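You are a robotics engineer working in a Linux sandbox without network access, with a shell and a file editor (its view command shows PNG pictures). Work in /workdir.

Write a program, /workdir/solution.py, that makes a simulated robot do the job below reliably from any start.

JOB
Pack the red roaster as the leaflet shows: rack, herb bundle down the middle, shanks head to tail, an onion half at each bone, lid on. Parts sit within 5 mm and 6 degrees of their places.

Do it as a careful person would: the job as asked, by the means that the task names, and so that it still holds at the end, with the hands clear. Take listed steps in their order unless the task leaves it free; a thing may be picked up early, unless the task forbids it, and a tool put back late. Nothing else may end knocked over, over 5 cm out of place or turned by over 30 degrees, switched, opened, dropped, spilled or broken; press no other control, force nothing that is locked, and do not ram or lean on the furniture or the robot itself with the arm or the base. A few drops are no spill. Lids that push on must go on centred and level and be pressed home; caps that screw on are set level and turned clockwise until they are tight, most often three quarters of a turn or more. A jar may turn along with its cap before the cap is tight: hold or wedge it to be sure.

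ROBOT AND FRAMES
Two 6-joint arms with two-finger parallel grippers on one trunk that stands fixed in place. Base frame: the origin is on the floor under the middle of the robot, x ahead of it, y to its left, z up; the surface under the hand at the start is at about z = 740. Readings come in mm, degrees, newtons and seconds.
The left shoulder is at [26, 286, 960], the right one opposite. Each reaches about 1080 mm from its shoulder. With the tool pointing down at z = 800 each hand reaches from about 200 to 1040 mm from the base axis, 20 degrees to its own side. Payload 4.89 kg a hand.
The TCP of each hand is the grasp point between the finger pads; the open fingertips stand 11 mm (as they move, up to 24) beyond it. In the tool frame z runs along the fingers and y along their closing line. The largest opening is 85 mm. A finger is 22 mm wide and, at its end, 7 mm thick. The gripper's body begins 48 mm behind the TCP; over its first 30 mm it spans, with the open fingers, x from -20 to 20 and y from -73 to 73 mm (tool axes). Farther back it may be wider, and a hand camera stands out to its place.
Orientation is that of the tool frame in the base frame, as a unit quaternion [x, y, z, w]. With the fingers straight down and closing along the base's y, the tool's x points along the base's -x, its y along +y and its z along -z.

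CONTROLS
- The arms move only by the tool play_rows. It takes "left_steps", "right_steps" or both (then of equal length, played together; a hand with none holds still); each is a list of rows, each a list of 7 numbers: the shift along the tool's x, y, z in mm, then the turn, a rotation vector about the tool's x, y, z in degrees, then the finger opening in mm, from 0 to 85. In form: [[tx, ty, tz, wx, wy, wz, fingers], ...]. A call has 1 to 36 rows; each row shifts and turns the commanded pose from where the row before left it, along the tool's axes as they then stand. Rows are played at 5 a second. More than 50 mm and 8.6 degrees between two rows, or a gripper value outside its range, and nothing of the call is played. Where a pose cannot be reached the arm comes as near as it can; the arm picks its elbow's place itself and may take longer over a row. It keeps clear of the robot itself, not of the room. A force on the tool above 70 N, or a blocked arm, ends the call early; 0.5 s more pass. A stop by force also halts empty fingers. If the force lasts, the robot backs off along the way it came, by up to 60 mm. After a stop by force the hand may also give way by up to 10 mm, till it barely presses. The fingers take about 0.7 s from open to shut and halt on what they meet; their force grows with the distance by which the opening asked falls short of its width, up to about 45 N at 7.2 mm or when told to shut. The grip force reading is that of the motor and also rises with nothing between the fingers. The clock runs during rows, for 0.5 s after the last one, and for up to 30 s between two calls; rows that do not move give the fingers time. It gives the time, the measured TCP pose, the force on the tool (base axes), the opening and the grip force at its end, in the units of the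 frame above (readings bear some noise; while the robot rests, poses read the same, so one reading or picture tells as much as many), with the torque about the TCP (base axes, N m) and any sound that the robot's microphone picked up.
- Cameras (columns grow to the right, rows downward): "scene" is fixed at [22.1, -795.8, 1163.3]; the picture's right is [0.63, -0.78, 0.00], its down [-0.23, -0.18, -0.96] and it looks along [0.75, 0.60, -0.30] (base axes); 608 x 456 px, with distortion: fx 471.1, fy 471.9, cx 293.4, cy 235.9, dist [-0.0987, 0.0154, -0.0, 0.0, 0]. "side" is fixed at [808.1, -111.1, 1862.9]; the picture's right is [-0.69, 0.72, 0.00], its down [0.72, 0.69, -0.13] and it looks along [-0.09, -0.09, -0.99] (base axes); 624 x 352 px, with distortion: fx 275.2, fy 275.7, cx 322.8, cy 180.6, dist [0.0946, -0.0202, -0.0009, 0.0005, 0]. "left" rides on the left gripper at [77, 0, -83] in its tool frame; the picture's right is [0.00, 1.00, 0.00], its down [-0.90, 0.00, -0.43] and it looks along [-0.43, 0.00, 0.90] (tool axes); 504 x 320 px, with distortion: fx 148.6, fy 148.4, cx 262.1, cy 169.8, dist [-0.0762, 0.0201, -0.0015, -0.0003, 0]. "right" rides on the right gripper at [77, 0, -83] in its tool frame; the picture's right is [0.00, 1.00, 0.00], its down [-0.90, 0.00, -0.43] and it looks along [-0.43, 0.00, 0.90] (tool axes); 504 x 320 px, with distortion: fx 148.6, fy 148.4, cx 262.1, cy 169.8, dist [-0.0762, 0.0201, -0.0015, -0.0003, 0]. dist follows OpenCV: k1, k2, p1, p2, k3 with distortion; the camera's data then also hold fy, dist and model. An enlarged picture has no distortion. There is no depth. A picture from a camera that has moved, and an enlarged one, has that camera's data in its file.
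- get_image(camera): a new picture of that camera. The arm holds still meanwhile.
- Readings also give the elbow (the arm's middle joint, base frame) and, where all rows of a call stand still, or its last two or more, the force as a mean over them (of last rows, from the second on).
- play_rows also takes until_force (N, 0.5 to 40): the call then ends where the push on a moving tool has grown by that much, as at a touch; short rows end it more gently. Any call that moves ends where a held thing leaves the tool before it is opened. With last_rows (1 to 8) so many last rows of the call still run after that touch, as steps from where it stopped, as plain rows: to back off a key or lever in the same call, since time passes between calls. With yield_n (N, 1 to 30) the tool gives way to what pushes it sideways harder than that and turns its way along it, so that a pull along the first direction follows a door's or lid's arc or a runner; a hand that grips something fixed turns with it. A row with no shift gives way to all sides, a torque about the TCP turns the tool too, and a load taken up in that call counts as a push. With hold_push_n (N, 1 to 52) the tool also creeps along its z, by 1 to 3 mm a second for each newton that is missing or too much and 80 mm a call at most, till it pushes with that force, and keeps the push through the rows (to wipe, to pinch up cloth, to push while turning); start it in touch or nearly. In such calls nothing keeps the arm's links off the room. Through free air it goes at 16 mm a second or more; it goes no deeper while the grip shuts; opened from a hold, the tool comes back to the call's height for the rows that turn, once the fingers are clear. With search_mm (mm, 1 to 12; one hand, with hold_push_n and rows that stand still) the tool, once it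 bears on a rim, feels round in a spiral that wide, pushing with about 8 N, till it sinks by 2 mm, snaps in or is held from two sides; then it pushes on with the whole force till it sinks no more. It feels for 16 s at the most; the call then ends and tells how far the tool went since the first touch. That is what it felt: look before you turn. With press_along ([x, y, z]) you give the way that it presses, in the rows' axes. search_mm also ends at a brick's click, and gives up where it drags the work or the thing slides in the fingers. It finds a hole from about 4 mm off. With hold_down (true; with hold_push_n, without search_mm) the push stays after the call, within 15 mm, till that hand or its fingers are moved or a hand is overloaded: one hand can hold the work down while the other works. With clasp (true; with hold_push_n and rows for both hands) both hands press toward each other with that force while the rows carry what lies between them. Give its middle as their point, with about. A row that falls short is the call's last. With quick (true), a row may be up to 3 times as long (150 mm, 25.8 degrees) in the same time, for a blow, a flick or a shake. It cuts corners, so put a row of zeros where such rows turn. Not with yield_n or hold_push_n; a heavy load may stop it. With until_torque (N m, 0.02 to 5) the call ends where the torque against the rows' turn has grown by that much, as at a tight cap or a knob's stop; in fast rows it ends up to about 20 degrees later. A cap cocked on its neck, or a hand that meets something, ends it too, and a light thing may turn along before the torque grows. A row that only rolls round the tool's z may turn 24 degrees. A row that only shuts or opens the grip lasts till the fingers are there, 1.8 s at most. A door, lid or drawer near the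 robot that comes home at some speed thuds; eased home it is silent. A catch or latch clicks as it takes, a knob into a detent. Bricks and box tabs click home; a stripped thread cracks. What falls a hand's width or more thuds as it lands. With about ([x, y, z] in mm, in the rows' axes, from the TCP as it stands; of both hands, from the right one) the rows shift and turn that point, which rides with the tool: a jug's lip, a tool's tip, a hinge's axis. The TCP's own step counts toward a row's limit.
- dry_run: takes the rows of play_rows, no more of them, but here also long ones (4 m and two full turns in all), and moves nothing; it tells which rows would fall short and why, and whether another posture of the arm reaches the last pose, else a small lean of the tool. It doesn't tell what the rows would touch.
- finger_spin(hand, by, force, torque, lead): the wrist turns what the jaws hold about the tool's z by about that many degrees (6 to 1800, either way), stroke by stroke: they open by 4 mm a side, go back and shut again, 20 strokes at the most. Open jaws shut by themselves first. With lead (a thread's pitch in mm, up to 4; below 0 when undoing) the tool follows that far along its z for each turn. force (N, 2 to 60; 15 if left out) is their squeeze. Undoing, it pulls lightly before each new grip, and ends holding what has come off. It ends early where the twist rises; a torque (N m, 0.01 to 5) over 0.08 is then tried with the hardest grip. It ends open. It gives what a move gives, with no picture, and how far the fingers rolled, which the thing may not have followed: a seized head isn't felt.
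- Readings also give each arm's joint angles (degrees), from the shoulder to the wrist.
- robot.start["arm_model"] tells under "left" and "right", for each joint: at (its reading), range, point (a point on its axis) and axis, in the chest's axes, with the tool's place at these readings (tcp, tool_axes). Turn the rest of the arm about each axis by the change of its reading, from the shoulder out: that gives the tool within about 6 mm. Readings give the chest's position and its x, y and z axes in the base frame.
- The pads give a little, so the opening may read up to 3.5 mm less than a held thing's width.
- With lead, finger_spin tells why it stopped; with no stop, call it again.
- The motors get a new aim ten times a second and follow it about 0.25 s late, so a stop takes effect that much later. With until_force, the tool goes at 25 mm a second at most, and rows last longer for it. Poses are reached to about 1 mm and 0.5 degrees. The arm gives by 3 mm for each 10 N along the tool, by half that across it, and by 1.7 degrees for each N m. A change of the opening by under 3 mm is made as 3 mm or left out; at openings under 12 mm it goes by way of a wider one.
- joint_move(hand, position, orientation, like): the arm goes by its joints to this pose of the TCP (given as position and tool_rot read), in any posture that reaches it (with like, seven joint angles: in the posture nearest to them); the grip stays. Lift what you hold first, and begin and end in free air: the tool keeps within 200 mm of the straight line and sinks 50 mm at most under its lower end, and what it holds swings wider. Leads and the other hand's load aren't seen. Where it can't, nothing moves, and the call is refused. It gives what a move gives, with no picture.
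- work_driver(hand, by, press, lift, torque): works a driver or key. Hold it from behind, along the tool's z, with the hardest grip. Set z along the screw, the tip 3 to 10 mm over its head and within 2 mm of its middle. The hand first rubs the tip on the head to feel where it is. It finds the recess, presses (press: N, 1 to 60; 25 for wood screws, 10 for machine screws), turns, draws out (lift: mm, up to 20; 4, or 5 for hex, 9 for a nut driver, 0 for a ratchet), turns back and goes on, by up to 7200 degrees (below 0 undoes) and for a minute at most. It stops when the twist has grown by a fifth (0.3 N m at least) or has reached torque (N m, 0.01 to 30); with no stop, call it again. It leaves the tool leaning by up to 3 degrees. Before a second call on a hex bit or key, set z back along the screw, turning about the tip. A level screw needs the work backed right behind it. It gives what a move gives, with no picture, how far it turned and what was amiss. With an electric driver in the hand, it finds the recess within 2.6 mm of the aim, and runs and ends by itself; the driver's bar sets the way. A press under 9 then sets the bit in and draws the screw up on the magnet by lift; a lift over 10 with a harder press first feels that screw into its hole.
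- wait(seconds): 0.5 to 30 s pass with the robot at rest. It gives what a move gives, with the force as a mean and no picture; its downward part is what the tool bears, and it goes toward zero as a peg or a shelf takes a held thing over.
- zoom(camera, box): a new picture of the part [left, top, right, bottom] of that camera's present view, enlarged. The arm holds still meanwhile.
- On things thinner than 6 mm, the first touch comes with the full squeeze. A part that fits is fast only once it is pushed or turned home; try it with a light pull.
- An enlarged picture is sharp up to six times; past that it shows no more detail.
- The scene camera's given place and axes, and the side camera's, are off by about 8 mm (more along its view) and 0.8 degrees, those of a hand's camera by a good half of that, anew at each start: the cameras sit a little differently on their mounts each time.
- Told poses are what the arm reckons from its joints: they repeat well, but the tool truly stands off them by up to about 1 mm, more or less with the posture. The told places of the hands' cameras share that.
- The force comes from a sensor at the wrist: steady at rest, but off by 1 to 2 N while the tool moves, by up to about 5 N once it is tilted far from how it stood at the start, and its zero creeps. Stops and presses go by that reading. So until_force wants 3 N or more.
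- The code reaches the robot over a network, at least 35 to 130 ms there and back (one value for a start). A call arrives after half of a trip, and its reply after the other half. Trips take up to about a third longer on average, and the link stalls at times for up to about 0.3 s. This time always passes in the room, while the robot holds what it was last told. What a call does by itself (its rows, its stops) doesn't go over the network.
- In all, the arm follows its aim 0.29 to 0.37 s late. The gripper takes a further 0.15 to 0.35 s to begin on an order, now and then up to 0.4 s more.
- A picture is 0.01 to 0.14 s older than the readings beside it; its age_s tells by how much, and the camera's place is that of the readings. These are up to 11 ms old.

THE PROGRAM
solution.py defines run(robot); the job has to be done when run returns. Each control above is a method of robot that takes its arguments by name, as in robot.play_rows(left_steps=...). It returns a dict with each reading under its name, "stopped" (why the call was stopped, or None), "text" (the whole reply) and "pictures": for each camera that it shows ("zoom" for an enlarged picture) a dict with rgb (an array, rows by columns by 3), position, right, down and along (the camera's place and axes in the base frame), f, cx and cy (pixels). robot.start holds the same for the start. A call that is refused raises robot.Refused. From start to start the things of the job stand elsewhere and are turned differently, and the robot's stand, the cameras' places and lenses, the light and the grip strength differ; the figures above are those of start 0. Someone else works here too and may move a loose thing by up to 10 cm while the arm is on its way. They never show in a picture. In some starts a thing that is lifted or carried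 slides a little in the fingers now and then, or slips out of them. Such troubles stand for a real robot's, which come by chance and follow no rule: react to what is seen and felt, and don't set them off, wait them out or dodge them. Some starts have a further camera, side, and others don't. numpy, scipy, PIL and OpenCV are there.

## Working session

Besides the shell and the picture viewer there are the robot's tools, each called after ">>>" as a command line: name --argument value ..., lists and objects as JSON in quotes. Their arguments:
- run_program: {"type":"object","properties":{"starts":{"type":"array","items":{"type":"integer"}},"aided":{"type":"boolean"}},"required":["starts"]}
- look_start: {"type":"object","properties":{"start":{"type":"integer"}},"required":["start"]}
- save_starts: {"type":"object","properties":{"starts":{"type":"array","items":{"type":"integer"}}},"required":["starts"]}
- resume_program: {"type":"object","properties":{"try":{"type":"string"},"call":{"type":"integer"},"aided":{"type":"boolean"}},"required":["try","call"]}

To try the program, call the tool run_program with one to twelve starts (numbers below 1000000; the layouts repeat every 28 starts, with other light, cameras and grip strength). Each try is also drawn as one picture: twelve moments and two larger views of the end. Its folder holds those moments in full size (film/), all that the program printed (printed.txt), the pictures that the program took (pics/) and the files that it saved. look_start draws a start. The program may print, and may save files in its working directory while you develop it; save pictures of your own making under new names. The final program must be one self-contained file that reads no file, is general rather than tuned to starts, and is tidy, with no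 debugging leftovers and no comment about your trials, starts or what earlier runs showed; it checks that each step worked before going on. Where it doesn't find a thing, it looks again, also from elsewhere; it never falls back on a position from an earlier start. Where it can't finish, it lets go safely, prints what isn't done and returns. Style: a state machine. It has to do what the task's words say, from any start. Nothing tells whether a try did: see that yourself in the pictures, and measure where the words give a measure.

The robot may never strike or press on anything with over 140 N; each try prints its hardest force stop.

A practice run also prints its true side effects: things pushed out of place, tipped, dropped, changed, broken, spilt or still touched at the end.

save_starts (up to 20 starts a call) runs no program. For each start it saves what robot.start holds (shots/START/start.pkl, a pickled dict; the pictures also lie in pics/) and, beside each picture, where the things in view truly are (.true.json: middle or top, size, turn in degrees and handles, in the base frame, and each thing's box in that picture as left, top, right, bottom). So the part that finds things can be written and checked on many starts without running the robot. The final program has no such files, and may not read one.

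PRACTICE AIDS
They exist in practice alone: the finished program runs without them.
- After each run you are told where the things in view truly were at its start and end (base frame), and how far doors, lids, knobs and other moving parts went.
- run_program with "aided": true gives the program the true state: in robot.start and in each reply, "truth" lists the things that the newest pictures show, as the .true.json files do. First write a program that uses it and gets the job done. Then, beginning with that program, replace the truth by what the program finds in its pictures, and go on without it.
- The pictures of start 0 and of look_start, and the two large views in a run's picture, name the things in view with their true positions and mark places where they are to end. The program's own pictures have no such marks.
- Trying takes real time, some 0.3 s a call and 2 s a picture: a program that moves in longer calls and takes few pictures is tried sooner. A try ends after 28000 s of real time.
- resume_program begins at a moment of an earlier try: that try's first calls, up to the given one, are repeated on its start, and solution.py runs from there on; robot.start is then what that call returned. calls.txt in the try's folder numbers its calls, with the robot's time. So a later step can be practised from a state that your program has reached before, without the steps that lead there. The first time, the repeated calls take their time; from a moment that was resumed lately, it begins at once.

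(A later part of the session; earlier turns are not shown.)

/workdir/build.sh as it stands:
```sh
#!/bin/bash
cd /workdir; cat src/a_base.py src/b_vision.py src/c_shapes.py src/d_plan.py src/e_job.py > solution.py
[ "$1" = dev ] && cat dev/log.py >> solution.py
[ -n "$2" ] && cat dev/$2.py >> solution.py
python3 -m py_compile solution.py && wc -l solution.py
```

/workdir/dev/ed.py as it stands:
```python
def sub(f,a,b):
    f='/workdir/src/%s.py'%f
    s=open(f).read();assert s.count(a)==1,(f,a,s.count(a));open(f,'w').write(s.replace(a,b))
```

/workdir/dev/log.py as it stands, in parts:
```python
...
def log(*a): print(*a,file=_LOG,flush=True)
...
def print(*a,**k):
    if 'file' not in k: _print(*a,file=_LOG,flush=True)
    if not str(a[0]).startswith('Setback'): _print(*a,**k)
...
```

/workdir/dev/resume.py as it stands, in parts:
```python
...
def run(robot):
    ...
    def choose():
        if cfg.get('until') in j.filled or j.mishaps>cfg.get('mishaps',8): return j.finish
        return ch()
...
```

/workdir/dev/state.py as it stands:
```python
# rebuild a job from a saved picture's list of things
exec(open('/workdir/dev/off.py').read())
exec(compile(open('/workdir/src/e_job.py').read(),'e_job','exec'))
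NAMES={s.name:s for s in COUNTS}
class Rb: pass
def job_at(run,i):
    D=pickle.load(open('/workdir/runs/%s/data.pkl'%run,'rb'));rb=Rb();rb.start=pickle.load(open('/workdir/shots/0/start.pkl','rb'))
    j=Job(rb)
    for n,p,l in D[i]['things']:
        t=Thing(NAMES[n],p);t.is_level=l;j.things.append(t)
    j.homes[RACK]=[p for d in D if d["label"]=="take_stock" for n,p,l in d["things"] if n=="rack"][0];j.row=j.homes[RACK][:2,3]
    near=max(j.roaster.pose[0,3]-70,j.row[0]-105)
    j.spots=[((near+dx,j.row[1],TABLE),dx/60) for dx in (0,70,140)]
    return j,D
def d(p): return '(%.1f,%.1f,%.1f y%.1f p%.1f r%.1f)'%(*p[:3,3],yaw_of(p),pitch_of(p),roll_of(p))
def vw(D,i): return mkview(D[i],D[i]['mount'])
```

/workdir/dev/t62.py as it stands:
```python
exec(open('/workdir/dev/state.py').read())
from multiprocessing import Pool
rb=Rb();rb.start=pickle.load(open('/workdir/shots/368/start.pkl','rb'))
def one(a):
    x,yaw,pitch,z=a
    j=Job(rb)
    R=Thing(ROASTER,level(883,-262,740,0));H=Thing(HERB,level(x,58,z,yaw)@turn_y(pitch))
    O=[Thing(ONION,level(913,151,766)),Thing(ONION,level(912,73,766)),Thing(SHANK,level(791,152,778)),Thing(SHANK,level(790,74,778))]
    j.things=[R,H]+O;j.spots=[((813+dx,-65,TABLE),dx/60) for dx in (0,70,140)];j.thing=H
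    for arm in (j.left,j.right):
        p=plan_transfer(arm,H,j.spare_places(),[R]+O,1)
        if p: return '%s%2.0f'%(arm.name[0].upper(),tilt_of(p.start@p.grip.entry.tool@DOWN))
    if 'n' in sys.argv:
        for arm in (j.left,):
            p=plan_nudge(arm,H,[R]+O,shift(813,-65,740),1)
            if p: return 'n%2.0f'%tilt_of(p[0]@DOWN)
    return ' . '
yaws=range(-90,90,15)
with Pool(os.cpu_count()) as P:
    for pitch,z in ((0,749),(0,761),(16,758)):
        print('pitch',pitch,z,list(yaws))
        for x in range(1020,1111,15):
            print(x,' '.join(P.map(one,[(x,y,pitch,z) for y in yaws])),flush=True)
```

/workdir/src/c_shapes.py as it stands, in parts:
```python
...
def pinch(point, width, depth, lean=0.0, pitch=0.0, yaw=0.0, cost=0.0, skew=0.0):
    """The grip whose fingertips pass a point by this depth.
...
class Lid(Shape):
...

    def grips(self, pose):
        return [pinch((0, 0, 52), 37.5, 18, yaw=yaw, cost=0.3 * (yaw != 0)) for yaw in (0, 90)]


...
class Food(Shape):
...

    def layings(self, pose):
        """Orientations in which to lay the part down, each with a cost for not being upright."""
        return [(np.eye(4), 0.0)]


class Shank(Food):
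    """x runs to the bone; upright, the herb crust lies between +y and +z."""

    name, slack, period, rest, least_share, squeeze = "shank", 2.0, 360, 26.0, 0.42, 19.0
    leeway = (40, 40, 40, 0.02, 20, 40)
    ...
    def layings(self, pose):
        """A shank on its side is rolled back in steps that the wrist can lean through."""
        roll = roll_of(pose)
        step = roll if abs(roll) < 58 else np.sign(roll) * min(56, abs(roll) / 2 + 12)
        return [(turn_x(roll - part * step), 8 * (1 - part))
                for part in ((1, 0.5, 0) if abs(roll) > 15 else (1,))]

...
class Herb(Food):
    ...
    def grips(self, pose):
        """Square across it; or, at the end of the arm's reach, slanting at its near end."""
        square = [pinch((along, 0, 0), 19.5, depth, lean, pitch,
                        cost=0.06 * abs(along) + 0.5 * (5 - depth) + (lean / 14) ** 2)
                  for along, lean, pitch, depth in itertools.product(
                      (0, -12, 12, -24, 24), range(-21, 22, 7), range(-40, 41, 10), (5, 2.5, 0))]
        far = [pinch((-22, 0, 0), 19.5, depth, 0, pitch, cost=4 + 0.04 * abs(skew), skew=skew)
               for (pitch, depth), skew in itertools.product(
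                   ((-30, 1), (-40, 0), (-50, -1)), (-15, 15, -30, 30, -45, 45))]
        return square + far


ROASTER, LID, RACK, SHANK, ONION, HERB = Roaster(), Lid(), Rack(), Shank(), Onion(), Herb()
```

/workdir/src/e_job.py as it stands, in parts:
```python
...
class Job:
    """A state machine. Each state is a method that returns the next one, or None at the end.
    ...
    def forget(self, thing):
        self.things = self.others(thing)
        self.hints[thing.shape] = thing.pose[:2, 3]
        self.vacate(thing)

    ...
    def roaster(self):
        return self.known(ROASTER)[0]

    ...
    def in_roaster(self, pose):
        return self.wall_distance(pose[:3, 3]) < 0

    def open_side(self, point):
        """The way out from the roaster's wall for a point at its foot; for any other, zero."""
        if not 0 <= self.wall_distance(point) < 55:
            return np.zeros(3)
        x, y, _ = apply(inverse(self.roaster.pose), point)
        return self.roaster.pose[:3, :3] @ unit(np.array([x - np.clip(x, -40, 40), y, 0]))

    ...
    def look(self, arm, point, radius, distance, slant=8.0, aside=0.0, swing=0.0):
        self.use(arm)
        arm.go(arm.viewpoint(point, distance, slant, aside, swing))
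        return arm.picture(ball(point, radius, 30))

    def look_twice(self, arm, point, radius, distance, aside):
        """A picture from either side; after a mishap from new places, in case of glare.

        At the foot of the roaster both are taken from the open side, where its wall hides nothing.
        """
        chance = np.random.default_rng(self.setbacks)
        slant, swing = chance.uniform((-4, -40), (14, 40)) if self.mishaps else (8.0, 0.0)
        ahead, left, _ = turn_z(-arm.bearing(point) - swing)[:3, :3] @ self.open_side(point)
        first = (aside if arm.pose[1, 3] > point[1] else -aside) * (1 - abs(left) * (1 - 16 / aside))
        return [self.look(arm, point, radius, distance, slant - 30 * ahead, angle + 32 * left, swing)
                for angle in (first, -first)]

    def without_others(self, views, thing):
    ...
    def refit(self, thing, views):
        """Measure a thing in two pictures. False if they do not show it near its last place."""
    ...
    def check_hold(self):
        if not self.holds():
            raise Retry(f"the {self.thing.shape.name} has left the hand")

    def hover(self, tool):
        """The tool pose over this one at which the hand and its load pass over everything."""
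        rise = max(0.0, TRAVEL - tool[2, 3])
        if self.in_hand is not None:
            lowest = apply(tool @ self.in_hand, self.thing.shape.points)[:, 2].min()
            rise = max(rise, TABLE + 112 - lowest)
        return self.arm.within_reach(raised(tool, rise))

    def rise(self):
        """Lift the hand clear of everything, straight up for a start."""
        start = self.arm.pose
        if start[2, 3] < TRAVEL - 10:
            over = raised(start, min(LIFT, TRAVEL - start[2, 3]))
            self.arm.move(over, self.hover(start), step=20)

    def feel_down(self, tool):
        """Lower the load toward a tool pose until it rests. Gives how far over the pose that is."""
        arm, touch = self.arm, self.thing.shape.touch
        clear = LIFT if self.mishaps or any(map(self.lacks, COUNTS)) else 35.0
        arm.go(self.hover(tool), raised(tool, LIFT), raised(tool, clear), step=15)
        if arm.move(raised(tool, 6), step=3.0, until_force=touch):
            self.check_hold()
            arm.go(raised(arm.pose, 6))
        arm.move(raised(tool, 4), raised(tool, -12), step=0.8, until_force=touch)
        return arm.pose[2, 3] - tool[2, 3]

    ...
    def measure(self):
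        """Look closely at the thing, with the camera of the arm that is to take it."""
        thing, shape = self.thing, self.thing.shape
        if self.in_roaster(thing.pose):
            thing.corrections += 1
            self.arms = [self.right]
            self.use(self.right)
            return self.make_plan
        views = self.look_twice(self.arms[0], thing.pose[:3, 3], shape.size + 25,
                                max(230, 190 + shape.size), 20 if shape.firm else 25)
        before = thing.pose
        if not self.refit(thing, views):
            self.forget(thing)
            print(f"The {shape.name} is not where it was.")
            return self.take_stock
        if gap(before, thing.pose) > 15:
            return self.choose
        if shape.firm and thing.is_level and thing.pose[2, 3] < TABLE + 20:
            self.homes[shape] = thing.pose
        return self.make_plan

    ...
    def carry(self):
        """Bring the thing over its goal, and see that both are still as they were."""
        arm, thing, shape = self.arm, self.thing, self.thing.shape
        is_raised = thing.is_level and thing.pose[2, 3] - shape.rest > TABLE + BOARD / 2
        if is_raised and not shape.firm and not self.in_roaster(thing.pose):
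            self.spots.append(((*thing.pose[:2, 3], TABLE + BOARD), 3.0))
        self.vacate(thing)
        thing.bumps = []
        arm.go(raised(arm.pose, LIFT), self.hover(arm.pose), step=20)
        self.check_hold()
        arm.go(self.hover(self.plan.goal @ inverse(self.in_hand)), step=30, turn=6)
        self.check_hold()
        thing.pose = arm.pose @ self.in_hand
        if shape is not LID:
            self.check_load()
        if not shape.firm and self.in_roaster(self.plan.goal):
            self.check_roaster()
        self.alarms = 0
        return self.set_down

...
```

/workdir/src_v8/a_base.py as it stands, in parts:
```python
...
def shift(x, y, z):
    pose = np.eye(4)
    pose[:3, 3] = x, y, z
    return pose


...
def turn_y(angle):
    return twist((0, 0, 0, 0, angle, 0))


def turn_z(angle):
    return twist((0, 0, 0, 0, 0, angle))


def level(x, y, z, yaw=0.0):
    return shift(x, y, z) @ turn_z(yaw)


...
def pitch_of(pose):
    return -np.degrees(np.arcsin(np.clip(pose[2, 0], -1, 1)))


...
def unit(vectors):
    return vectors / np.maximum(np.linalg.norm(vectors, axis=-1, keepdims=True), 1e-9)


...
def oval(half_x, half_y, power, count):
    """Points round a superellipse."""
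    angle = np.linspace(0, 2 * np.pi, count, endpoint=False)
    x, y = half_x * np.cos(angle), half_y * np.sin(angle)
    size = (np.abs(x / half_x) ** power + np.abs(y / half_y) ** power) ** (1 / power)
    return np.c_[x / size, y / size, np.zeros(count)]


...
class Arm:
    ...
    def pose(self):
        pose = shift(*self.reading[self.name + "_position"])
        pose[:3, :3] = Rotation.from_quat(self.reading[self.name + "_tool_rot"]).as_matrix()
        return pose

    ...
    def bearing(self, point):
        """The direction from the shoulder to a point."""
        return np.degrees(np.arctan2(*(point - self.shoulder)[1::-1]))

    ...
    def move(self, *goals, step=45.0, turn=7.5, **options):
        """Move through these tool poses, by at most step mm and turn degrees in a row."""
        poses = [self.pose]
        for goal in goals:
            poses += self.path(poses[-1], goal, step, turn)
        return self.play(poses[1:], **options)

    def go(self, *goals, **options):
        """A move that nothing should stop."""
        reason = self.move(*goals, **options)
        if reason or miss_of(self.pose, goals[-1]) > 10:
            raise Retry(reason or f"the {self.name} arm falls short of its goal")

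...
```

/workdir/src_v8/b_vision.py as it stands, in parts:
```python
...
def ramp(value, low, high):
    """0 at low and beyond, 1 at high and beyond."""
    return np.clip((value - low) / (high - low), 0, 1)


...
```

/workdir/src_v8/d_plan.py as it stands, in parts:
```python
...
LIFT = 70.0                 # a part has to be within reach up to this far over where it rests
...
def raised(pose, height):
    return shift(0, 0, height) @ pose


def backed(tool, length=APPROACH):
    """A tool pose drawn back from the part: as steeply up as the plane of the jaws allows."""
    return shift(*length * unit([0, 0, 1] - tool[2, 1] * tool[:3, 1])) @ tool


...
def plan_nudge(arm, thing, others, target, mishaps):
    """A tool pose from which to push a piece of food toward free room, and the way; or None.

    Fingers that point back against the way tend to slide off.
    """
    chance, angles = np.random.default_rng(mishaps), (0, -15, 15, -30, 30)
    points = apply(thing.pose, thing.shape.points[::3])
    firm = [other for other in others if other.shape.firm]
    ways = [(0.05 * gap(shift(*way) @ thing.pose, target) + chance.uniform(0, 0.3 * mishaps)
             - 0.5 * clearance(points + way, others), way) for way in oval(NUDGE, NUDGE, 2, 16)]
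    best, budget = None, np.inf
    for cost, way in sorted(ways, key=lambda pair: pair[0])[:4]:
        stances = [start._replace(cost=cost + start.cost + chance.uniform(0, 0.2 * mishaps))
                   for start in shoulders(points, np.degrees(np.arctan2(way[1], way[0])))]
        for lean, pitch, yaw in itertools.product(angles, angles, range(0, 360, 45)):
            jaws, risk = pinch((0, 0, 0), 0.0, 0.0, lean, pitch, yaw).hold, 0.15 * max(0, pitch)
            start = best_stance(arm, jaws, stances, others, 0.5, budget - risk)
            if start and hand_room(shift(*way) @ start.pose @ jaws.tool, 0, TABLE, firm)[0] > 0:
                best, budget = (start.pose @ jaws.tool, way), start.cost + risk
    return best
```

```bash
cd /workdir && python3 - <<'E'
exec(open('/workdir/dev/ed.py').read())
sub('c_shapes','''    def grips(self, pose):
        """Square across it; or, at the end of the arm's reach, slanting at its near end."""
''','''    def layings(self, pose):
        """Level, or sloping as it lies."""
        slope = abs(pitch_of(pose))
        angles = (0, slope, -slope) if slope > self.level_tilt else (0,)
        return [(turn_y(angle), 0.1 * abs(angle)) for angle in angles]

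    def grips(self, pose):
        """Square across it; or, at the end of the arm's reach, slanting at its near end."""
''')
sub('c_shapes','''        far = [pinch((-22, 0, 0), 19.5, depth, 0, pitch, cost=4 + 0.04 * abs(skew), skew=skew)
               for (pitch, depth), skew in itertools.product(
                   ((-30, 1), (-40, 0), (-50, -1)), (-15, 15, -30, 30, -45, 45))]
''','''        far = [pinch((along, 0, 0), 19.5, depth, 0, pitch, cost=cost + 0.04 * abs(skew), skew=skew)
               for (along, cost), (pitch, depth), skew in itertools.product(
                   ((-22, 4), (-29, 6)), ((-30, 1), (-38, 0), (-46, -1), (-54, -2), (-62, -2)),
                   range(-45, 46, 15))]
''')
sub('d_plan','''        for lean, pitch, yaw in itertools.product(angles, angles, range(0, 360, 45)):
''','''        for lean, pitch, yaw in itertools.product(angles, (*angles, 44), range(0, 360, 45)):
''')
E
time python3 dev/t62.py
```

```text
pitch 0 749 [-90, -75, -60, -45, -30, -15, 0, 15, 30, 45, 60, 75]
1020 L30 L30 L30 L30 L30 L30 L30 L30 L30 L30 L38 L38
1035 L38 L38 L40 L30 L30 L30 L30 L40 L30 L38 L46 L46
1050 L38 L38 L30 L30 L30 L30 L30 L30 L30 L38  .   . 
1065 L46 L38 L38 L38 L40 L38 L38 L38  .   .   .   . 
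1080  .   .  L46 L46 L40 L46 L46 L38  .   .   .   . 
1095  .   .  L46 L46 L46 L46 L46 L46  .   .   .   . 
1110  .   .   .   .   .   .   .   .   .   .   .   . 
pitch 0 761 [-90, -75, -60, -45, -30, -15, 0, 15, 30, 45, 60, 75]
1020 L30 L30 L30 L30 L30 L30 L30 L30 L30 L30 L38 L38
1035 L38 L38 L30 L30 L30 L30 L30 L40 L30 L38 L46 L46
1050 L38 L38 L38 L40 L30 L30 L30 L30 L38 L38  .   . 
1065 L46 L38 L38 L38 L40 L38 L38 L38 L38 L46  .   . 
1080  .  L46 L46 L46 L40 L38 L38 L38  .   .   .   . 
1095  .   .  L46 L46 L46 L46 L46 L46  .   .   .   . 
1110  .   .   .   .   .   .   .   .   .   .   .   . 
pitch 16 758 [-90, -75, -60, -45, -30, -15, 0, 15, 30, 45, 60, 75]
1020 L29 L24 L27 L24 L24 L25 L25 L25 L27 L29 L29 L44
1035 L29 L30 L30 L27 L27 L25 L27 L27 L30 L29 L36  . 
1050 L36 L33 L30 L30 L30 L30 L30 L30 L33 L36 L44  . 
1065 L44 L36 L39 L38 L38 L38 L38 L39 L36 L44  .   . 
1080 L51 L44 L41 L39 L38 L38 L39 L41 L44 L44  .   . 
1095  .  L51 L49 L47 L46 L47 L49 L51  .   .   .   . 
1110  .   .   .   .   .   .   .   .   .   .   .   . 
real	1m7.934s
user	2m7.510s
sys	0m0.087s
```

```bash
cd /workdir && python3 - <<'E'
exec(open('/workdir/dev/ed.py').read())
sub('e_job','''        arm.go(raised(arm.pose, LIFT), self.hover(arm.pose), step=20)
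        self.check_hold()
''','''        self.lift()
        self.check_hold()
''')
sub('e_job','''    def feel_down(self, tool):
''','''    def lift(self):
        """Lift the load; at the end of the arm's reach, draw it in toward the shoulder as well."""
        arm, start = self.arm, self.arm.pose
        way = (arm.shoulder - start[:3, 3]) * [1, 1, 0]
        nearer = shift(*unit(way) * 45 * ramp(np.linalg.norm(way), 960, 1010)) @ start
        arm.go(raised(start, 20), raised(nearer, LIFT), self.hover(nearer), step=20)

    def feel_down(self, tool):
''')
E
cat > dev/wallout.py <<'E'


# ---- harness: lay the herb bundle at the foot of the roaster's outer wall, then let the job go on
_W=dict(stage=0)
_carry0=Job.carry
def _carry1(s):
    if _W['stage']==0 and s.thing.shape is HERB and s.arm is s.right and s.in_roaster(s.plan.goal):
        rng=np.random.default_rng(int(s.roaster.pose[0,3]//3))
        ring=oval(117.3,82.3,3.1,360);k=int(rng.uniform(50,150));p=ring[k];t=unit(ring[k-1]-ring[k+1]);n=np.array([-t[1],t[0],0])
        yaw=np.degrees(np.arctan2(t[1],t[0]))
        _W['foot']=s.roaster.pose@level(*(p+[0,0,9]),yaw)
        goal=_W['foot']@level(0,45,0,rng.uniform(-8,8))
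        if goal[:3,0]@s.plan.goal[:3,0]<0: goal=goal@turn_z(180)
        s.plan=s.plan._replace(goal=goal,put_margin=2);_W['stage']=1;_W['rng']=rng;log('   WALL angle',k)
    return _carry0(s)
_carry1.__name__='carry';Job.carry=_carry1
_set0=Job.set_down
def _set1(s):
    r=_set0(s)
    if _W['stage']==1:
        _W['stage']=2;f=_W['foot'];arm=s.arm
        tool=f@shift(0,72,0)@pinch((0,0,0),0.0,0.0,-20,0,0).hold.tool
        arm.asked=0.0;arm.go(s.hover(backed(tool)));arm.go(backed(tool),tool,step=8)
        arm.move(shift(*-f[:3,1]*52)@tool,step=1.5,until_force=3.0)
        arm.move(shift(*f[:3,1]*15)@arm.pose,step=10);s.rise()
        s.thing.pose=shift(*_W['rng'].uniform(-40,40,2),0)@f@shift(0,30,0);s.forget(s.thing);s.mishaps+=1
        log('   WALL done');return s.take_stock
    return r
_set1.__name__='set_down';Job.set_down=_set1
_ch0=Job.choose
def _ch1(s):
    if 'herb bundle' in s.filled or s.mishaps>6 or s.fruitless: return s.finish
    return _ch0(s)
_ch1.__name__='choose';Job.choose=_ch1
E
./build.sh dev wallout
```

```text
2184 solution.py
```

>>> run_program --starts '[365,366,369,371,360,362]' --aided true

```text
start 365: the program ran to its end; ended at 2107 s after 1105 calls; force stops 0; side effects: none; picture: runs/056_start365/film.png
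truly, at the start (base frame, mm): red roaster middle [720.0, -330.0, 784.0], turned -94.0 degrees; roasting rack middle [751.0, -132.0, 771.0], turned -92.0 degrees; seared lamb shank middle [614.0, 116.0, 778.0], turned -180.0 degrees; red onion half middle [773.0, 90.0, 766.0], turned -87.0 degrees; seared lamb shank middle [625.0, 26.0, 778.0], turned 175.0 degrees; red onion half middle [750.0, 18.0, 766.0], turned -170.0 degrees; herb bundle middle [894.0, 18.0, 761.0], turned -41.0 degrees; red roaster lid middle [735.0, -537.0, 770.0], turned -90.0 degrees; white prep board middle [745.0, 49.0, 746.0], turned -87.0 degrees; leaflet middle [1026.0, -352.0, 873.0], turned -99.0 degrees
truly, at the end (base frame, mm): red roaster middle [720.0, -330.0, 784.0], turned -94.0 degrees; roasting rack middle [719.0, -329.0, 775.0], turned -94.0 degrees; seared lamb shank middle [614.0, 116.0, 778.0], turned -180.0 degrees; red onion half middle [773.0, 90.0, 766.0], turned -87.0 degrees; seared lamb shank middle [625.0, 26.0, 778.0], turned 175.0 degrees; red onion half middle [750.0, 18.0, 766.0], turned -170.0 degrees; herb bundle middle [773.0, -423.0, 749.0], turned 94.0 degrees; red roaster lid middle [737.0, -530.0, 770.0], turned -87.0 degrees
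The herb bundle is not where it was.
The herb bundle is not where it was.
The herb bundle is not where it was.
The herb bundle is not where it was.
The herb bundle is not where it was.
The herb bundle is not where it was.
The herb bundle is not where it was.
The herb bundle is not where it was.
The herb bundle is not where it was.
The herb bundle is not where it was.
The herb bundle is not where it was.
The herb bundle is not where it was.
The herb bundle is not where it was.
The herb bundle is not where it was.
The herb bundle is not where it was.
The herb bundle is not where it was.
The herb bundle is not where it was.
The herb bundle is not where it was.
The herb bundle is not where it was.
The herb bundle is not where it was.
The herb bundle is not where it was.
The herb bundle is not where it was.
The herb bundle is not where it was.
The herb bundle is not where it was.
The herb bundle is not where it was.
The herb bundle is not where it was.
The herb bundle is not where it was.
The herb bundle is not where it was.
The herb bundle is not where it was.
The herb bundle is not where it was.
The herb bundle is not where it was.
The herb bundle is not where it was.
The herb bundle is not where it was.
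The herb bundle is not where it was.
The herb bundle is not where it was.
The herb bundle is not where it was.
The herb bundle is not where it was.
The herb bundle is not where it was.
The herb bundle is not where it was.
The herb bundle is not where it was.
The herb bundle is not where it was.
The herb bundle is not where it was.
The herb bundle is not where it was.
The herb bundle is not where it was.
The herb bundle is not where it was.
The herb bundle is not where it was.
The herb bundle is not where it was.
The herb bundle is not where it was.
The herb bundle is not where it was.
The herb bundle is not where it was.
The herb bundle is not where it was.
The herb bundle is not where it was.
The herb bundle is not where it was.
The herb bundle is not where it was.
The herb bundle is not where it was.
Cannot go on: too many attempts
Not in place: herb bundle, left shank, right shank, far onion half, near onion half, lid

start 366: the program ran to its end; ended at 460 s after 253 calls; force stops 0; side effects: none; picture: runs/056_start366/film.png
truly, at the start (base frame, mm): red roaster middle [718.0, -278.0, 784.0], turned -89.0 degrees; roasting rack middle [669.0, -89.0, 771.0], turned -89.0 degrees; seared lamb shank middle [685.0, 231.0, 762.0], turned 155.0 degrees; red onion half middle [775.0, 140.0, 766.0], turned -88.0 degrees; seared lamb shank middle [656.0, 57.0, 778.0], turned 2.0 degrees; red onion half middle [759.0, 45.0, 766.0], turned -91.0 degrees; herb bundle middle [914.0, 136.0, 761.0], turned -112.0 degrees; red roaster lid middle [755.0, -501.0, 770.0], turned -91.0 degrees; white prep board middle [746.0, 100.0, 746.0], turned -88.0 degrees
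truly, at the end (base frame, mm): red roaster middle [716.0, -280.0, 784.0], turned -90.0 degrees; roasting rack middle [717.0, -281.0, 775.0], turned -90.0 degrees; seared lamb shank middle [685.0, 231.0, 762.0], turned 155.0 degrees; red onion half middle [775.0, 140.0, 766.0], turned -88.0 degrees; seared lamb shank middle [656.0, 57.0, 778.0], turned 2.0 degrees; red onion half middle [759.0, 45.0, 766.0], turned -91.0 degrees; herb bundle middle [717.0, -280.0, 762.0], turned -89.0 degrees; red roaster lid middle [755.0, -501.0, 770.0], turned -91.0 degrees
The herb bundle is not where it was.
Not in place: left shank, right shank, far onion half, near onion half, lid

start 369: the program ran to its end; ended at 413 s after 215 calls; force stops 0; side effects: none; picture: runs/056_start369/film.png
truly, at the start (base frame, mm): red roaster middle [788.0, -135.0, 784.0], turned -90.0 degrees; roasting rack middle [724.0, 67.0, 771.0], turned 98.0 degrees; seared lamb shank middle [678.0, 317.0, 778.0], turned -177.0 degrees; red onion half middle [876.0, 319.0, 766.0], turned 40.0 degrees; seared lamb shank middle [675.0, 212.0, 778.0], turned -16.0 degrees; red onion half middle [889.0, 159.0, 760.0], turned 169.0 degrees; herb bundle middle [983.0, 187.0, 749.0], turned -69.0 degrees; red roaster lid middle [779.0, -339.0, 770.0], turned -88.0 degrees; white prep board middle [785.0, 255.0, 746.0], turned -89.0 degrees
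truly, at the end (base frame, mm): red roaster middle [788.0, -135.0, 784.0], turned -90.0 degrees; roasting rack middle [788.0, -134.0, 775.0], turned 90.0 degrees; seared lamb shank middle [677.0, 318.0, 778.0], turned -177.0 degrees; red onion half middle [875.0, 320.0, 766.0], turned 41.0 degrees; seared lamb shank middle [674.0, 213.0, 778.0], turned -15.0 degrees; red onion half middle [889.0, 161.0, 754.0], turned 170.0 degrees; herb bundle middle [788.0, -135.0, 762.0], turned -91.0 degrees; red roaster lid middle [779.0, -339.0, 770.0], turned -88.0 degrees
Not in place: left shank, right shank, far onion half, near onion half, lid

start 371: the program ran to its end; ended at 318 s after 163 calls; force stops 0; side effects: none; picture: runs/056_start371/film.png
truly, at the start (base frame, mm): red roaster middle [857.0, -174.0, 784.0], turned -84.0 degrees; roasting rack middle [885.0, 25.0, 771.0], turned -90.0 degrees; seared lamb shank middle [813.0, 244.0, 778.0], turned -2.0 degrees; red onion half middle [925.0, 252.0, 766.0], turned 101.0 degrees; seared lamb shank middle [811.0, 166.0, 778.0], turned -2.0 degrees; red onion half middle [913.0, 154.0, 766.0], turned -15.0 degrees; herb bundle middle [1010.0, 241.0, 761.0], turned 153.0 degrees; red roaster lid middle [885.0, -387.0, 770.0], turned -90.0 degrees; white prep board middle [904.0, 202.0, 746.0], turned -92.0 degrees
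truly, at the end (base frame, mm): red roaster middle [857.0, -174.0, 784.0], turned -84.0 degrees; roasting rack middle [857.0, -174.0, 775.0], turned -84.0 degrees; seared lamb shank middle [813.0, 244.0, 778.0], turned -2.0 degrees; red onion half middle [925.0, 252.0, 766.0], turned 101.0 degrees; seared lamb shank middle [811.0, 166.0, 778.0], turned -2.0 degrees; red onion half middle [913.0, 154.0, 766.0], turned -15.0 degrees; herb bundle middle [856.0, -173.0, 762.0], turned 96.0 degrees; red roaster lid middle [885.0, -387.0, 770.0], turned -90.0 degrees
The rack is not where it was.
Not in place: left shank, right shank, far onion half, near onion half, lid

start 360: the program ran to its end; ended at 1755 s after 967 calls; force stops 0; side effects: none; picture: runs/056_start360/film.png
truly, at the start (base frame, mm): red roaster middle [756.0, -221.0, 784.0], turned -93.0 degrees; roasting rack middle [785.0, -25.0, 771.0], turned -90.0 degrees; seared lamb shank middle [638.0, 224.0, 778.0], turned 1.0 degrees; red onion half middle [816.0, 227.0, 766.0], turned 101.0 degrees; seared lamb shank middle [693.0, 114.0, 778.0], turned 0.0 degrees; red onion half middle [833.0, 104.0, 766.0], turned 34.0 degrees; herb bundle middle [928.0, 87.0, 761.0], turned 74.0 degrees; red roaster lid middle [770.0, -444.0, 770.0], turned -88.0 degrees; white prep board middle [785.0, 153.0, 746.0], turned -90.0 degrees
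truly, at the end (base frame, mm): red roaster middle [756.0, -221.0, 784.0], turned -93.0 degrees; roasting rack middle [756.0, -221.0, 775.0], turned -93.0 degrees; seared lamb shank middle [638.0, 224.0, 778.0], turned 1.0 degrees; red onion half middle [816.0, 227.0, 766.0], turned 101.0 degrees; seared lamb shank middle [693.0, 114.0, 778.0], turned 0.0 degrees; red onion half middle [833.0, 104.0, 766.0], turned 34.0 degrees; herb bundle middle [779.0, -317.0, 749.0], turned -88.0 degrees; red roaster lid middle [770.0, -452.0, 770.0], turned -88.0 degrees
The herb bundle is not where it was.
The herb bundle is not where it was.
The herb bundle is not where it was.
The herb bundle is not where it was.
The herb bundle is not where it was.
The herb bundle is not where it was.
The herb bundle is not where it was.
The herb bundle is not where it was.
The herb bundle is not where it was.
The herb bundle is not where it was.
The herb bundle is not where it was.
The herb bundle is not where it was.
The herb bundle is not where it was.
The herb bundle is not where it was.
The herb bundle is not where it was.
The herb bundle is not where it was.
The herb bundle is not where it was.
The herb bundle is not where it was.
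The herb bundle is not where it was.
The herb bundle is not where it was.
The herb bundle is not where it was.
The herb bundle is not where it was.
The herb bundle is not where it was.
The herb bundle is not where it was.
The herb bundle is not where it was.
The herb bundle is not where it was.
The herb bundle is not where it was.
The herb bundle is not where it was.
The herb bundle is not where it was.
The herb bundle is not where it was.
The herb bundle is not where it was.
The herb bundle is not where it was.
The herb bundle is not where it was.
The herb bundle is not where it was.
The herb bundle is not where it was.
The herb bundle is not where it was.
The herb bundle is not where it was.
The herb bundle is not where it was.
The herb bundle is not where it was.
Cannot go on: too many attempts
Not in place: herb bundle, left shank, right shank, far onion half, near onion half, lid

start 362: the program ran to its end; ended at 322 s after 162 calls; force stops 0; side effects: none; picture: runs/056_start362/film.png
truly, at the start (base frame, mm): red roaster middle [829.0, -225.0, 784.0], turned -89.0 degrees; roasting rack middle [863.0, -27.0, 771.0], turned -92.0 degrees; seared lamb shank middle [771.0, 218.0, 778.0], turned 32.0 degrees; red onion half middle [928.0, 197.0, 766.0], turned 160.0 degrees; seared lamb shank middle [784.0, 117.0, 778.0], turned 1.0 degrees; red onion half middle [925.0, 110.0, 766.0], turned -40.0 degrees; herb bundle middle [1020.0, 181.0, 761.0], turned -45.0 degrees; red roaster lid middle [846.0, -443.0, 770.0], turned -93.0 degrees; white prep board middle [875.0, 158.0, 746.0], turned -89.0 degrees
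truly, at the end (base frame, mm): red roaster middle [829.0, -225.0, 784.0], turned -89.0 degrees; roasting rack middle [829.0, -226.0, 775.0], turned -89.0 degrees; seared lamb shank middle [771.0, 218.0, 778.0], turned 32.0 degrees; red onion half middle [928.0, 197.0, 766.0], turned 160.0 degrees; seared lamb shank middle [784.0, 117.0, 778.0], turned 1.0 degrees; red onion half middle [925.0, 110.0, 766.0], turned -40.0 degrees; herb bundle middle [830.0, -226.0, 762.0], turned 90.0 degrees; red roaster lid middle [846.0, -443.0, 770.0], turned -93.0 degrees
Not in place: left shank, right shank, far onion half, near onion half, lid
```

```bash
cd /workdir; for s in 366 369 371 362; do echo "== $s"; sed -n '/WALL angle/,$p' runs/056_start$s/log.txt | grep -E "WALL|scan|refit herb|draw|Setback|plan hold|not where|NUDGE|END" | cut -c1-190; done; echo == 360;  sed -n '/WALL angle/,$p' runs/056_start360/log.txt | grep -E "WALL|scan|refit herb|draw|Setback|plan hold|not where|NUDGE|END" | cut -c1-190 | head -24
```

```text
== 366
   WALL angle 51
   WALL done
   scan [ 830. -185.] 240 right 9s []
   scan [ 830. -185.] 130 right 7s []
   scan [ 717. -281.] 110 right 6s []
   scan [ 717. -281.] 110 right 6s []
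   scan [ 717. -181.] 110 right 8s ['herb bundle ERR(0.9,0.7,-0.8 y-0.2 t0)']
   refit herb bundle True level (805.5,-194.3,749.0 y155.3 p-0.0 r0.0)  ERR(0.5,1.7,-0.0 y-0.7 t0) share 0.77 free (805.7,-194.9,747.3 y155.0 p-0.9 r0.0) flat 0.75
   refit herb bundle True level (804.1,-196.8,749.0 y155.7 p-0.0 r0.0)  ERR(-0.9,-0.8,-0.0 y-0.3 t0) share 0.87 free (804.3,-197.2,748.1 y155.8 p0.4 r0.0) flat 0.88
NUDGE t=326 call 192 pic 74 herb bundle left
   draw (855.2,-221.3,773.2 y45.0 p15.0 r-0.0) [-25.5  25.5   0. ]
Setback: no grip on the herb bundle
   refit herb bundle True level (778.3,-171.2,749.0 y158.1 p0.0 r0.0)  ERR(0.3,0.8,-0.0 y0.1 t0) share 0.90 free (778.2,-171.5,748.0 y158.2 p0.5 r-0.0) flat 0.91
   refit herb bundle True level (778.3,-171.0,749.0 y158.1 p-0.0 r0.0)  ERR(0.3,1.0,-0.0 y0.1 t0) share 0.93 free (778.3,-171.4,748.0 y158.0 p-0.3 r0.0) flat 0.93
   plan hold (-37.0,0.0,19.2 y0.0 p-38.0 r0.0) w19.5 goal (647.7,-90.2,748.8 y-30.0 p-0.0 r0.0) margins 2 8 room -19.9/12.0
   refit herb bundle True level (650.3,-89.3,749.0 y153.8 p0.0 r-0.0)  ERR(0.3,0.7,-0.0 y-0.2 t0) share 0.92 free (650.4,-89.2,747.5 y153.8 p0.5 r0.0) flat 0.90
   plan hold (-0.0,0.0,19.3 y0.0 p-0.0 r0.0) w19.5 goal (716.6,-280.1,762.2 y0.3 p0.0 r-0.0) margins 8 8 room 12.0/12.0
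   refit herb bundle True level (716.8,-280.0,762.2 y0.8 p0.0 r0.0)  ERR(-0.2,-0.0,0.2 y-0.2 t0) share 1.00 free (716.9,-280.0,758.6 y0.8 p0.1 r-0.1) flat 0.99
END t=460 real 655 setbacks 2 transfers 10 pics 89
== 369
   WALL angle 134
   WALL done
   scan [710. -17.] 240 right 8s ['herb bundle ERR(-2.3,-1.1,-1.9 y0.2 t60)']
   refit herb bundle True level (678.1,-37.9,749.0 y33.8 p0.0 r0.0)  ERR(-1.9,0.1,-0.0 y-0.2 t60) share 0.93 free (678.2,-37.8,749.0 y33.5 p0.8 r-0.0) flat 0.93
   plan hold (-0.0,8.7,22.7 y0.0 p-0.0 r-21.0) w19.5 goal (716.4,68.8,748.8 y30.0 p-0.0 r0.0) margins 2 4 room 1.2/12.0
   refit herb bundle True level (717.3,69.8,749.0 y29.9 p-0.0 r-0.0)  ERR(-1.7,0.8,-0.0 y-0.1 t60) share 0.76 free (717.3,69.7,748.5 y30.1 p-0.7 r-0.1) flat 0.76
   plan hold (-0.0,0.0,19.3 y0.0 p-0.0 r0.0) w19.5 goal (787.0,-134.2,762.2 y-0.7 p0.0 r-0.0) margins 8 8 room 12.0/12.0
   refit herb bundle True level (787.1,-134.5,762.2 y-1.4 p0.0 r0.0)  ERR(-0.9,0.5,0.2 y-0.4 t60) share 1.00 free (787.0,-134.5,761.1 y-1.3 p0.4 r-0.0) flat 0.98
END t=413 real 557 setbacks 2 transfers 7 pics 66
== 371
   WALL angle 54
Setback: the right arm falls short of its goal
   refit herb bundle True level (785.1,24.0,749.0 y-0.2 p0.0 r-0.0)  ERR(0.1,-0.0,0.0 y-0.2 t0) share 0.83 free (785.1,24.0,749.3 y-0.2 p0.3 r-0.0) flat 0.82
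   plan hold (-0.0,0.0,19.3 y0.0 p-0.0 r0.0) w19.5 goal (856.1,-173.9,762.2 y6.0 p0.0 r-0.0) margins 8 8 room 12.0/12.0
Setback: the right arm falls short of its goal
   refit herb bundle True level (855.6,-173.6,762.2 y6.1 p0.0 r-0.0)  ERR(-0.4,-0.6,0.2 y0.1 t0) share 0.95 free (855.6,-173.6,762.4 y6.0 p0.4 r-0.0) flat 0.94
END t=318 real 437 setbacks 3 transfers 6 pics 51
== 362
   WALL angle 132
   WALL done
   scan [ 710. -103.] 240 right 8s ['herb bundle ERR(1.0,-0.7,-3.7 y-0.4 t120)']
   refit herb bundle True level (725.2,-133.5,749.0 y23.7 p0.0 r-0.0)  ERR(0.2,0.5,-0.0 y-0.3 t120) share 0.94 free (725.3,-133.6,748.6 y23.4 p0.7 r0.0) flat 0.93
   plan hold (-47.2,0.0,17.6 y0.0 p-46.0 r0.0) w19.5 goal (759.8,-27.6,748.8 y30.0 p-0.0 r0.0) margins 8 8 room -7.7/12.0
   refit herb bundle True level (755.4,-21.6,749.0 y44.3 p0.0 r0.0)  ERR(0.4,0.4,-0.0 y0.3 t120) share 0.83 free (755.5,-21.7,748.4 y44.3 p0.1 r-0.4) flat 0.81
   plan hold (-0.0,0.0,19.3 y0.0 p-0.0 r0.0) w19.5 goal (829.8,-225.6,762.2 y0.4 p0.0 r0.0) margins 8 8 room 12.0/12.0
   refit herb bundle True level (830.8,-226.2,762.2 y0.1 p0.0 r-0.0)  ERR(0.8,-0.2,0.2 y0.1 t120) share 0.99 free (830.8,-226.2,761.3 y0.2 p0.6 r0.0) flat 0.99
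END t=322 real 451 setbacks 1 transfers 5 pics 49
== 360
   WALL angle 105
Setback: the right arm falls short of its goal
   refit herb bundle True level (780.8,-318.9,749.0 y1.3 p0.0 r-0.0)  ERR(0.8,-1.9,0.0 y-0.7 t120) share 0.54 free (782.1,-317.1,742.9 y1.8 p0.6 r0.0) flat 0.38
   refit herb bundle True level (780.6,-318.0,749.0 y1.3 p-0.0 r-0.0)  ERR(0.6,-1.0,0.0 y-0.7 t120) share 0.54 free (780.3,-319.1,752.3 y1.8 p2.0 r0.0) flat 0.50
   refit herb bundle True level (777.1,-318.3,749.0 y1.8 p-0.0 r-0.0)  ERR(-2.9,-1.3,0.0 y-0.2 t120) share 0.56 free (794.5,-317.0,734.5 y2.3 p-7.8 r-0.1) flat 0.51
NUDGE t=315 call 164 pic 54 herb bundle left
   draw (802.9,-327.8,780.4 y-67.5 p15.0 r15.0) [-33.3 -13.8   0. ]
Setback: no grip on the herb bundle
   refit herb bundle True level (779.0,-318.0,749.0 y1.9 p-0.0 r0.0)  ERR(-0.0,-1.0,0.0 y-0.1 t120) share 0.57 free (780.7,-316.9,743.9 y1.5 p-0.1 r0.0) flat 0.42
   refit herb bundle False level (779.0,-318.0,749.0 y1.9 p-0.0 r0.0)  ERR(-0.0,-1.0,0.0 y-0.1 t120) share 0.57 free (780.7,-316.9,743.9 y1.5 p-0.1 r0.0) flat 0.42
The herb bundle is not where it was.
   scan [ 779. -318.] 240 right 14s ['herb bundle ERR(2.4,2.4,-7.8 y-1.4 t120)']
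   refit herb bundle True level (779.1,-317.6,749.0 y1.8 p-0.0 r0.0)  ERR(0.1,-0.6,0.0 y-0.2 t120) share 0.57 free (780.5,-316.5,743.3 y1.5 p-0.4 r-0.0) flat 0.45
   refit herb bundle False level (779.1,-317.6,749.0 y1.8 p-0.0 r0.0)  ERR(0.1,-0.6,0.0 y-0.2 t120) share 0.57 free (780.5,-316.5,743.3 y1.5 p-0.4 r-0.0) flat 0.45
The herb bundle is not where it was.
   scan [ 779. -318.] 240 right 16s ['herb bundle ERR(2.3,2.3,-7.0 y-0.9 t120)']
   refit herb bundle True level (779.1,-317.6,749.0 y1.6 p0.0 r0.0)  ERR(0.1,-0.6,0.0 y-0.4 t120) share 0.56 free (780.7,-316.5,743.0 y1.2 p-0.5 r-0.0) flat 0.47
   refit herb bundle False level (779.1,-317.6,749.0 y1.6 p0.0 r0.0)  ERR(0.1,-0.6,0.0 y-0.4 t120) share 0.56 free (780.7,-316.5,743.0 y1.2 p-0.5 r-0.0) flat 0.47
The herb bundle is not where it was.
   scan [ 779. -318.] 240 right 15s ['herb bundle ERR(1.6,2.3,-7.0 y-0.5 t120)']
   refit herb bundle True level (779.1,-317.4,749.0 y1.4 p0.0 r0.0)  ERR(0.1,-0.4,0.0 y-0.6 t120) share 0.57 free (780.9,-316.5,742.9 y1.5 p-0.2 r0.0) flat 0.51
   refit herb bundle True NOTLEVEL (739.6,-326.2,774.2 y2.2 p5.9 r0.0)  ERR(-39.4,-9.2,25.2 y0.2 t120) share 0.51 free (739.6,-326.2,774.2 y2.2 p5.9 r0.0)
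   refit herb bundle True level (779.1,-318.0,749.0 y2.0 p-0.0 r0.0)  ERR(0.1,-1.0,0.0 y-0.0 t120) share 0.57 free (780.8,-316.9,744.1 y1.5 p-0.3 r-0.0) flat 0.40
   refit herb bundle True level (779.3,-318.0,749.0 y1.8 p-0.0 r0.0)  ERR(0.3,-1.0,0.0 y-0.2 t120) share 0.56 free (780.5,-316.9,744.1 y1.7 p0.2 r-0.0) flat 0.39
```

```bash
cd /workdir && sed -n '/WALL angle/,$p' runs/056_start366/log.txt | grep -E "WALL|#|roaster \(|NUDGE|GRASP|draw" | grep -v stock | cut -c1-170 | head -50; echo; sed -n '/WALL done/,$p' runs/056_start362/log.txt | grep -E "WALL|#|roaster \(|NUDGE|GRASP|draw|fit1" | grep -v stock | cut -c1-170 | head -16
```

```text
   WALL angle 51
    #145 r 22 rows ask 15.0 -> [805.1, -155.9, 802.3] F [0.8, 0.4, 0.6] w 18.4 f 12.2 stopped in row 14 (right hand): the force on the tool changed by as much as was aske
    #147 r 36 rows ask 15.0 -> [805.4, -155.8, 801.9] F [0.9, 1.0, 1.1] w 18.4 f 12.1 stopped in row 11 (right hand): the force on the tool changed by as much as was aske
    #148 r 3 rows ask 23.4 -> [805.2, -156.7, 802.8] F [2.3, 1.1, 0.0] w 23.1 f 0.1 
    #153 r 36 rows ask 0.0 -> [813.1, -175.1, 771.7] F [-0.1, -1.2, -0.1] w 0.0 f 28.6 stopped in row 35 (right hand): the force on the tool changed by as much as was ask
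   WALL done
   roaster (716.7,-280.6,740.0 y0.1 p0.0 r-0.0)  ERR(0.7,-0.6,-0.0 y0.1 t0) filled ['rack']
   roaster (716.8,-280.2,740.0 y0.1 p0.0 r-0.0)  ERR(0.8,-0.2,-0.0 y0.1 t0) filled ['rack']
NUDGE t=326 call 192 pic 74 herb bundle left
   draw (855.2,-221.3,773.2 y45.0 p15.0 r-0.0) [-25.5  25.5   0. ]
    #195 r 32 rows ask 0.0 -> [855.9, -220.2, 783.4] F [1.0, -0.5, 0.1] w 0.0 f 27.6 
    #196 r 18 rows ask 0.0 -> [854.9, -222.0, 769.8] F [0.8, -0.6, 0.8] w 0.0 f 28.4 
    #197 r 24 rows ask 0.0 -> [829.5, -196.8, 770.6] F [1.9, -1.5, 2.4] w 0.0 f 27.8 
   roaster (716.6,-280.1,740.0 y0.3 p0.0 r-0.0)  ERR(0.6,-0.1,-0.0 y0.3 t0) filled ['rack']
GRASP t=372 call 211 pic 80 herb bundle right
    #213 r 21 rows ask 31.0 -> [746.4, -153.7, 827.9] F [0.9, -0.9, 0.4] w 30.8 f 0.1 
    #215 r 24 rows ask 31.0 -> [747.3, -153.7, 768.1] F [0.8, 0.6, 1.3] w 30.8 f 0.0 
    #216 r 18 rows ask 31.0 -> [746.9, -153.6, 765.5] F [1.0, -0.8, 0.6] w 30.8 f 0.5 stopped in row 9 (right hand): the force on the tool changed by as much as was asked
    #218 r 3 rows ask 15.0 -> [746.8, -153.4, 766.5] F [1.4, -0.1, 0.3] w 18.9 f 14.1 
    #223 r 22 rows ask 15.0 -> [615.8, -71.7, 772.6] F [0.5, 0.3, -0.9] w 19.2 f 14.3 
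    #224 r 23 rows ask 15.0 -> [615.9, -71.9, 766.5] F [0.9, 0.7, 0.5] w 18.9 f 14.1 stopped in row 11 (right hand): the force on the tool changed by as much as was asked
    #225 r 3 rows ask 35.9 -> [615.9, -71.9, 766.5] F [0.9, 0.6, -0.3] w 35.5 f 0.1 
GRASP t=416 call 231 pic 84 herb bundle right
    #233 r 21 rows ask 35.5 -> [650.1, -89.0, 827.4] F [0.7, -0.5, 0.1] w 35.5 f 0.2 
    #235 r 24 rows ask 35.5 -> [649.6, -88.7, 767.7] F [0.2, -0.4, 0.5] w 35.5 f 0.0 
    #236 r 18 rows ask 35.5 -> [649.9, -88.5, 763.2] F [0.4, 0.0, 0.9] w 35.5 f 0.4 stopped in row 11 (right hand): the force on the tool changed by as much as was asked;
    #238 r 3 rows ask 15.0 -> [649.6, -88.5, 765.2] F [0.6, -0.1, 0.3] w 18.4 f 14.0 
    #244 r 22 rows ask 15.0 -> [716.0, -279.9, 784.4] F [1.1, 0.2, -0.2] w 18.4 f 13.7 
    #245 r 23 rows ask 15.0 -> [715.9, -280.0, 778.1] F [0.8, 0.3, 1.2] w 18.4 f 13.6 stopped in row 11 (right hand): the force on the tool changed by as much as was aske
    #246 r 3 rows ask 35.4 -> [715.9, -280.0, 778.1] F [0.6, 0.1, 0.8] w 35.2 f 0.0 
   roaster (716.4,-280.3,740.0 y0.4 p0.0 r-0.0)  ERR(0.4,-0.3,-0.0 y0.4 t0) filled ['rack', 'herb bundle']

   WALL done
   roaster (829.8,-225.6,740.0 y0.4 p0.0 r0.0)  ERR(0.8,-0.6,-0.0 y-0.6 t0) filled ['rack']
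GRASP t=228 call 120 pic 40 herb bundle right
    #122 r 21 rows ask 43.0 -> [680.9, -148.0, 826.6] F [0.1, 0.3, 0.2] w 43.5 f 0.1 
   fit1 herb bundle pic 40 share 0.96 delta [-3.5 -0.5  0.5  0.  -0.1  0. ]  ERR(-2.9,-1.4,0.5 y-0.3 t120) guess  ERR(0.2,0.5,-0.0 y-0.3 t120)
    #124 r 24 rows ask 43.0 -> [679.4, -148.1, 767.0] F [-0.1, 0.2, 0.2] w 43.5 f 0.0 
    #125 r 18 rows ask 43.0 -> [679.8, -148.1, 763.3] F [0.9, 0.8, 0.6] w 43.5 f 0.0 stopped in row 9 (right hand): the force on the tool changed by as much as was asked;
    #127 r 3 rows ask 15.0 -> [679.7, -148.0, 765.2] F [0.0, 0.3, -0.3] w 19.5 f 13.4 
   fit1 herb bundle pic 41 share 0.83 delta [-0.1 -0.6 -1.8  0.   2.3  2.4]  ERR(5.6,-7.0,-1.9 y-12.9 t121) guess  ERR(5.3,-6.4,-0.1 y-15.3 t121)
    #132 r 22 rows ask 15.0 -> [717.6, -52.5, 771.6] F [-0.2, 0.7, -0.1] w 19.5 f 13.1 
    #133 r 24 rows ask 15.0 -> [717.8, -52.0, 765.3] F [0.0, 0.4, 0.9] w 19.5 f 13.1 stopped in row 12 (right hand): the force on the tool changed by as much as was asked
    #134 r 3 rows ask 36.5 -> [717.8, -52.0, 765.3] F [-0.5, -0.1, 0.1] w 36.3 f 0.1 
GRASP t=274 call 140 pic 44 herb bundle right
    #142 r 21 rows ask 35.5 -> [755.4, -21.3, 828.1] F [0.1, 0.0, -0.1] w 36.3 f 0.1 
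   fit1 herb bundle pic 44 share 0.91 delta [ 0.4 -0.2  0.1 -0.   0.   0.4]  ERR(0.8,0.5,0.1 y0.6 t120) guess  ERR(0.4,0.4,-0.0 y0.3 t120)
    #144 r 24 rows ask 35.5 -> [754.9, -21.9, 768.1] F [-0.2, -0.2, 0.1] w 36.3 f 0.0 
```

```bash
cd /workdir && python3 - <<'E'
exec(open('/workdir/dev/ed.py').read())
sub('e_job','''        if not self.refit(thing, views):
            self.forget(thing)
            print(f"The {shape.name} is not where it was.")
''','''        if not self.refit(thing, views):
            if len(self.arms) == 1:         # the other camera has just shown it
                return self.aim
            self.forget(thing)
            print(f"The {shape.name} is not where it was.")
''')
sub('e_job','''        chance = np.random.default_rng(self.setbacks)
        slant, swing = chance.uniform((-4, -40), (14, 40)) if self.mishaps else (8.0, 0.0)
        ahead, left, _ = turn_z(-arm.bearing(point) - swing)[:3, :3] @ self.open_side(point)
        first = (aside if arm.pose[1, 3] > point[1] else -aside) * (1 - abs(left) * (1 - 16 / aside))
        return [self.look(arm, point, radius, distance, slant - 30 * ahead, angle + 32 * left, swing)
                for angle in (first, -first)]
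''','''        chance = np.random.default_rng(self.setbacks + self.transfers)
        slant, swing = chance.uniform((-4, -40), (14, 40)) if self.mishaps else (8.0, 0.0)
        ahead, left, _ = turn_z(-arm.bearing(point) - swing)[:3, :3] @ self.open_side(point)
        slant, aside = slant - 30 * ahead, np.interp(abs(left), (0, 1), (aside, 16))
        first = aside if arm.pose[1, 3] > point[1] else -aside
        return [self.look(arm, point, radius, distance, slant, angle + 32 * left, swing)
                for angle in (first, -first)]
''')
E
sed -i "s/or j.mishaps>cfg.get('mishaps',8)/or j.transfers>7 or j.fruitless or j.mishaps>cfg.get('mishaps',8)/" dev/resume.py
echo '{"tries":["050_start368"],"herb":[1049,70],"until":"herb bundle","mishaps":3}' > dev/resume.json; ./build.sh dev resume; awk 'length>100' src/*.py
```

```text
2199 solution.py
```

>>> resume_program --try "050_start368" --call 75 --aided true

```text
start 368: the program ran to its end; ended at 272 s after 61 calls; force stops 0; side effects: none; picture: runs/057_start368/film.png
truly, at the start (base frame, mm): red roaster middle [883.0, -262.0, 784.0], turned -90.0 degrees; roasting rack middle [833.0, -65.0, 771.0], turned -94.0 degrees; seared lamb shank middle [791.0, 152.0, 778.0], turned 0.0 degrees; red onion half middle [913.0, 151.0, 766.0], turned -90.0 degrees; seared lamb shank middle [790.0, 74.0, 778.0], turned 0.0 degrees; red onion half middle [912.0, 73.0, 766.0], turned -90.0 degrees; herb bundle middle [1049.0, 70.0, 761.0], turned -72.0 degrees; red roaster lid middle [886.0, -478.0, 770.0], turned -85.0 degrees
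truly, at the end (base frame, mm): red roaster middle [883.0, -262.0, 784.0], turned -90.0 degrees; roasting rack middle [883.0, -261.0, 775.0], turned -90.0 degrees; seared lamb shank middle [791.0, 152.0, 778.0], turned 0.0 degrees; red onion half middle [913.0, 151.0, 766.0], turned -90.0 degrees; seared lamb shank middle [790.0, 74.0, 778.0], turned 0.0 degrees; red onion half middle [912.0, 73.0, 766.0], turned -90.0 degrees; herb bundle middle [883.0, -260.0, 762.0], turned -90.0 degrees; red roaster lid middle [886.0, -478.0, 770.0], turned -85.0 degrees
Not in place: left shank, right shank, far onion half, near onion half, lid
```

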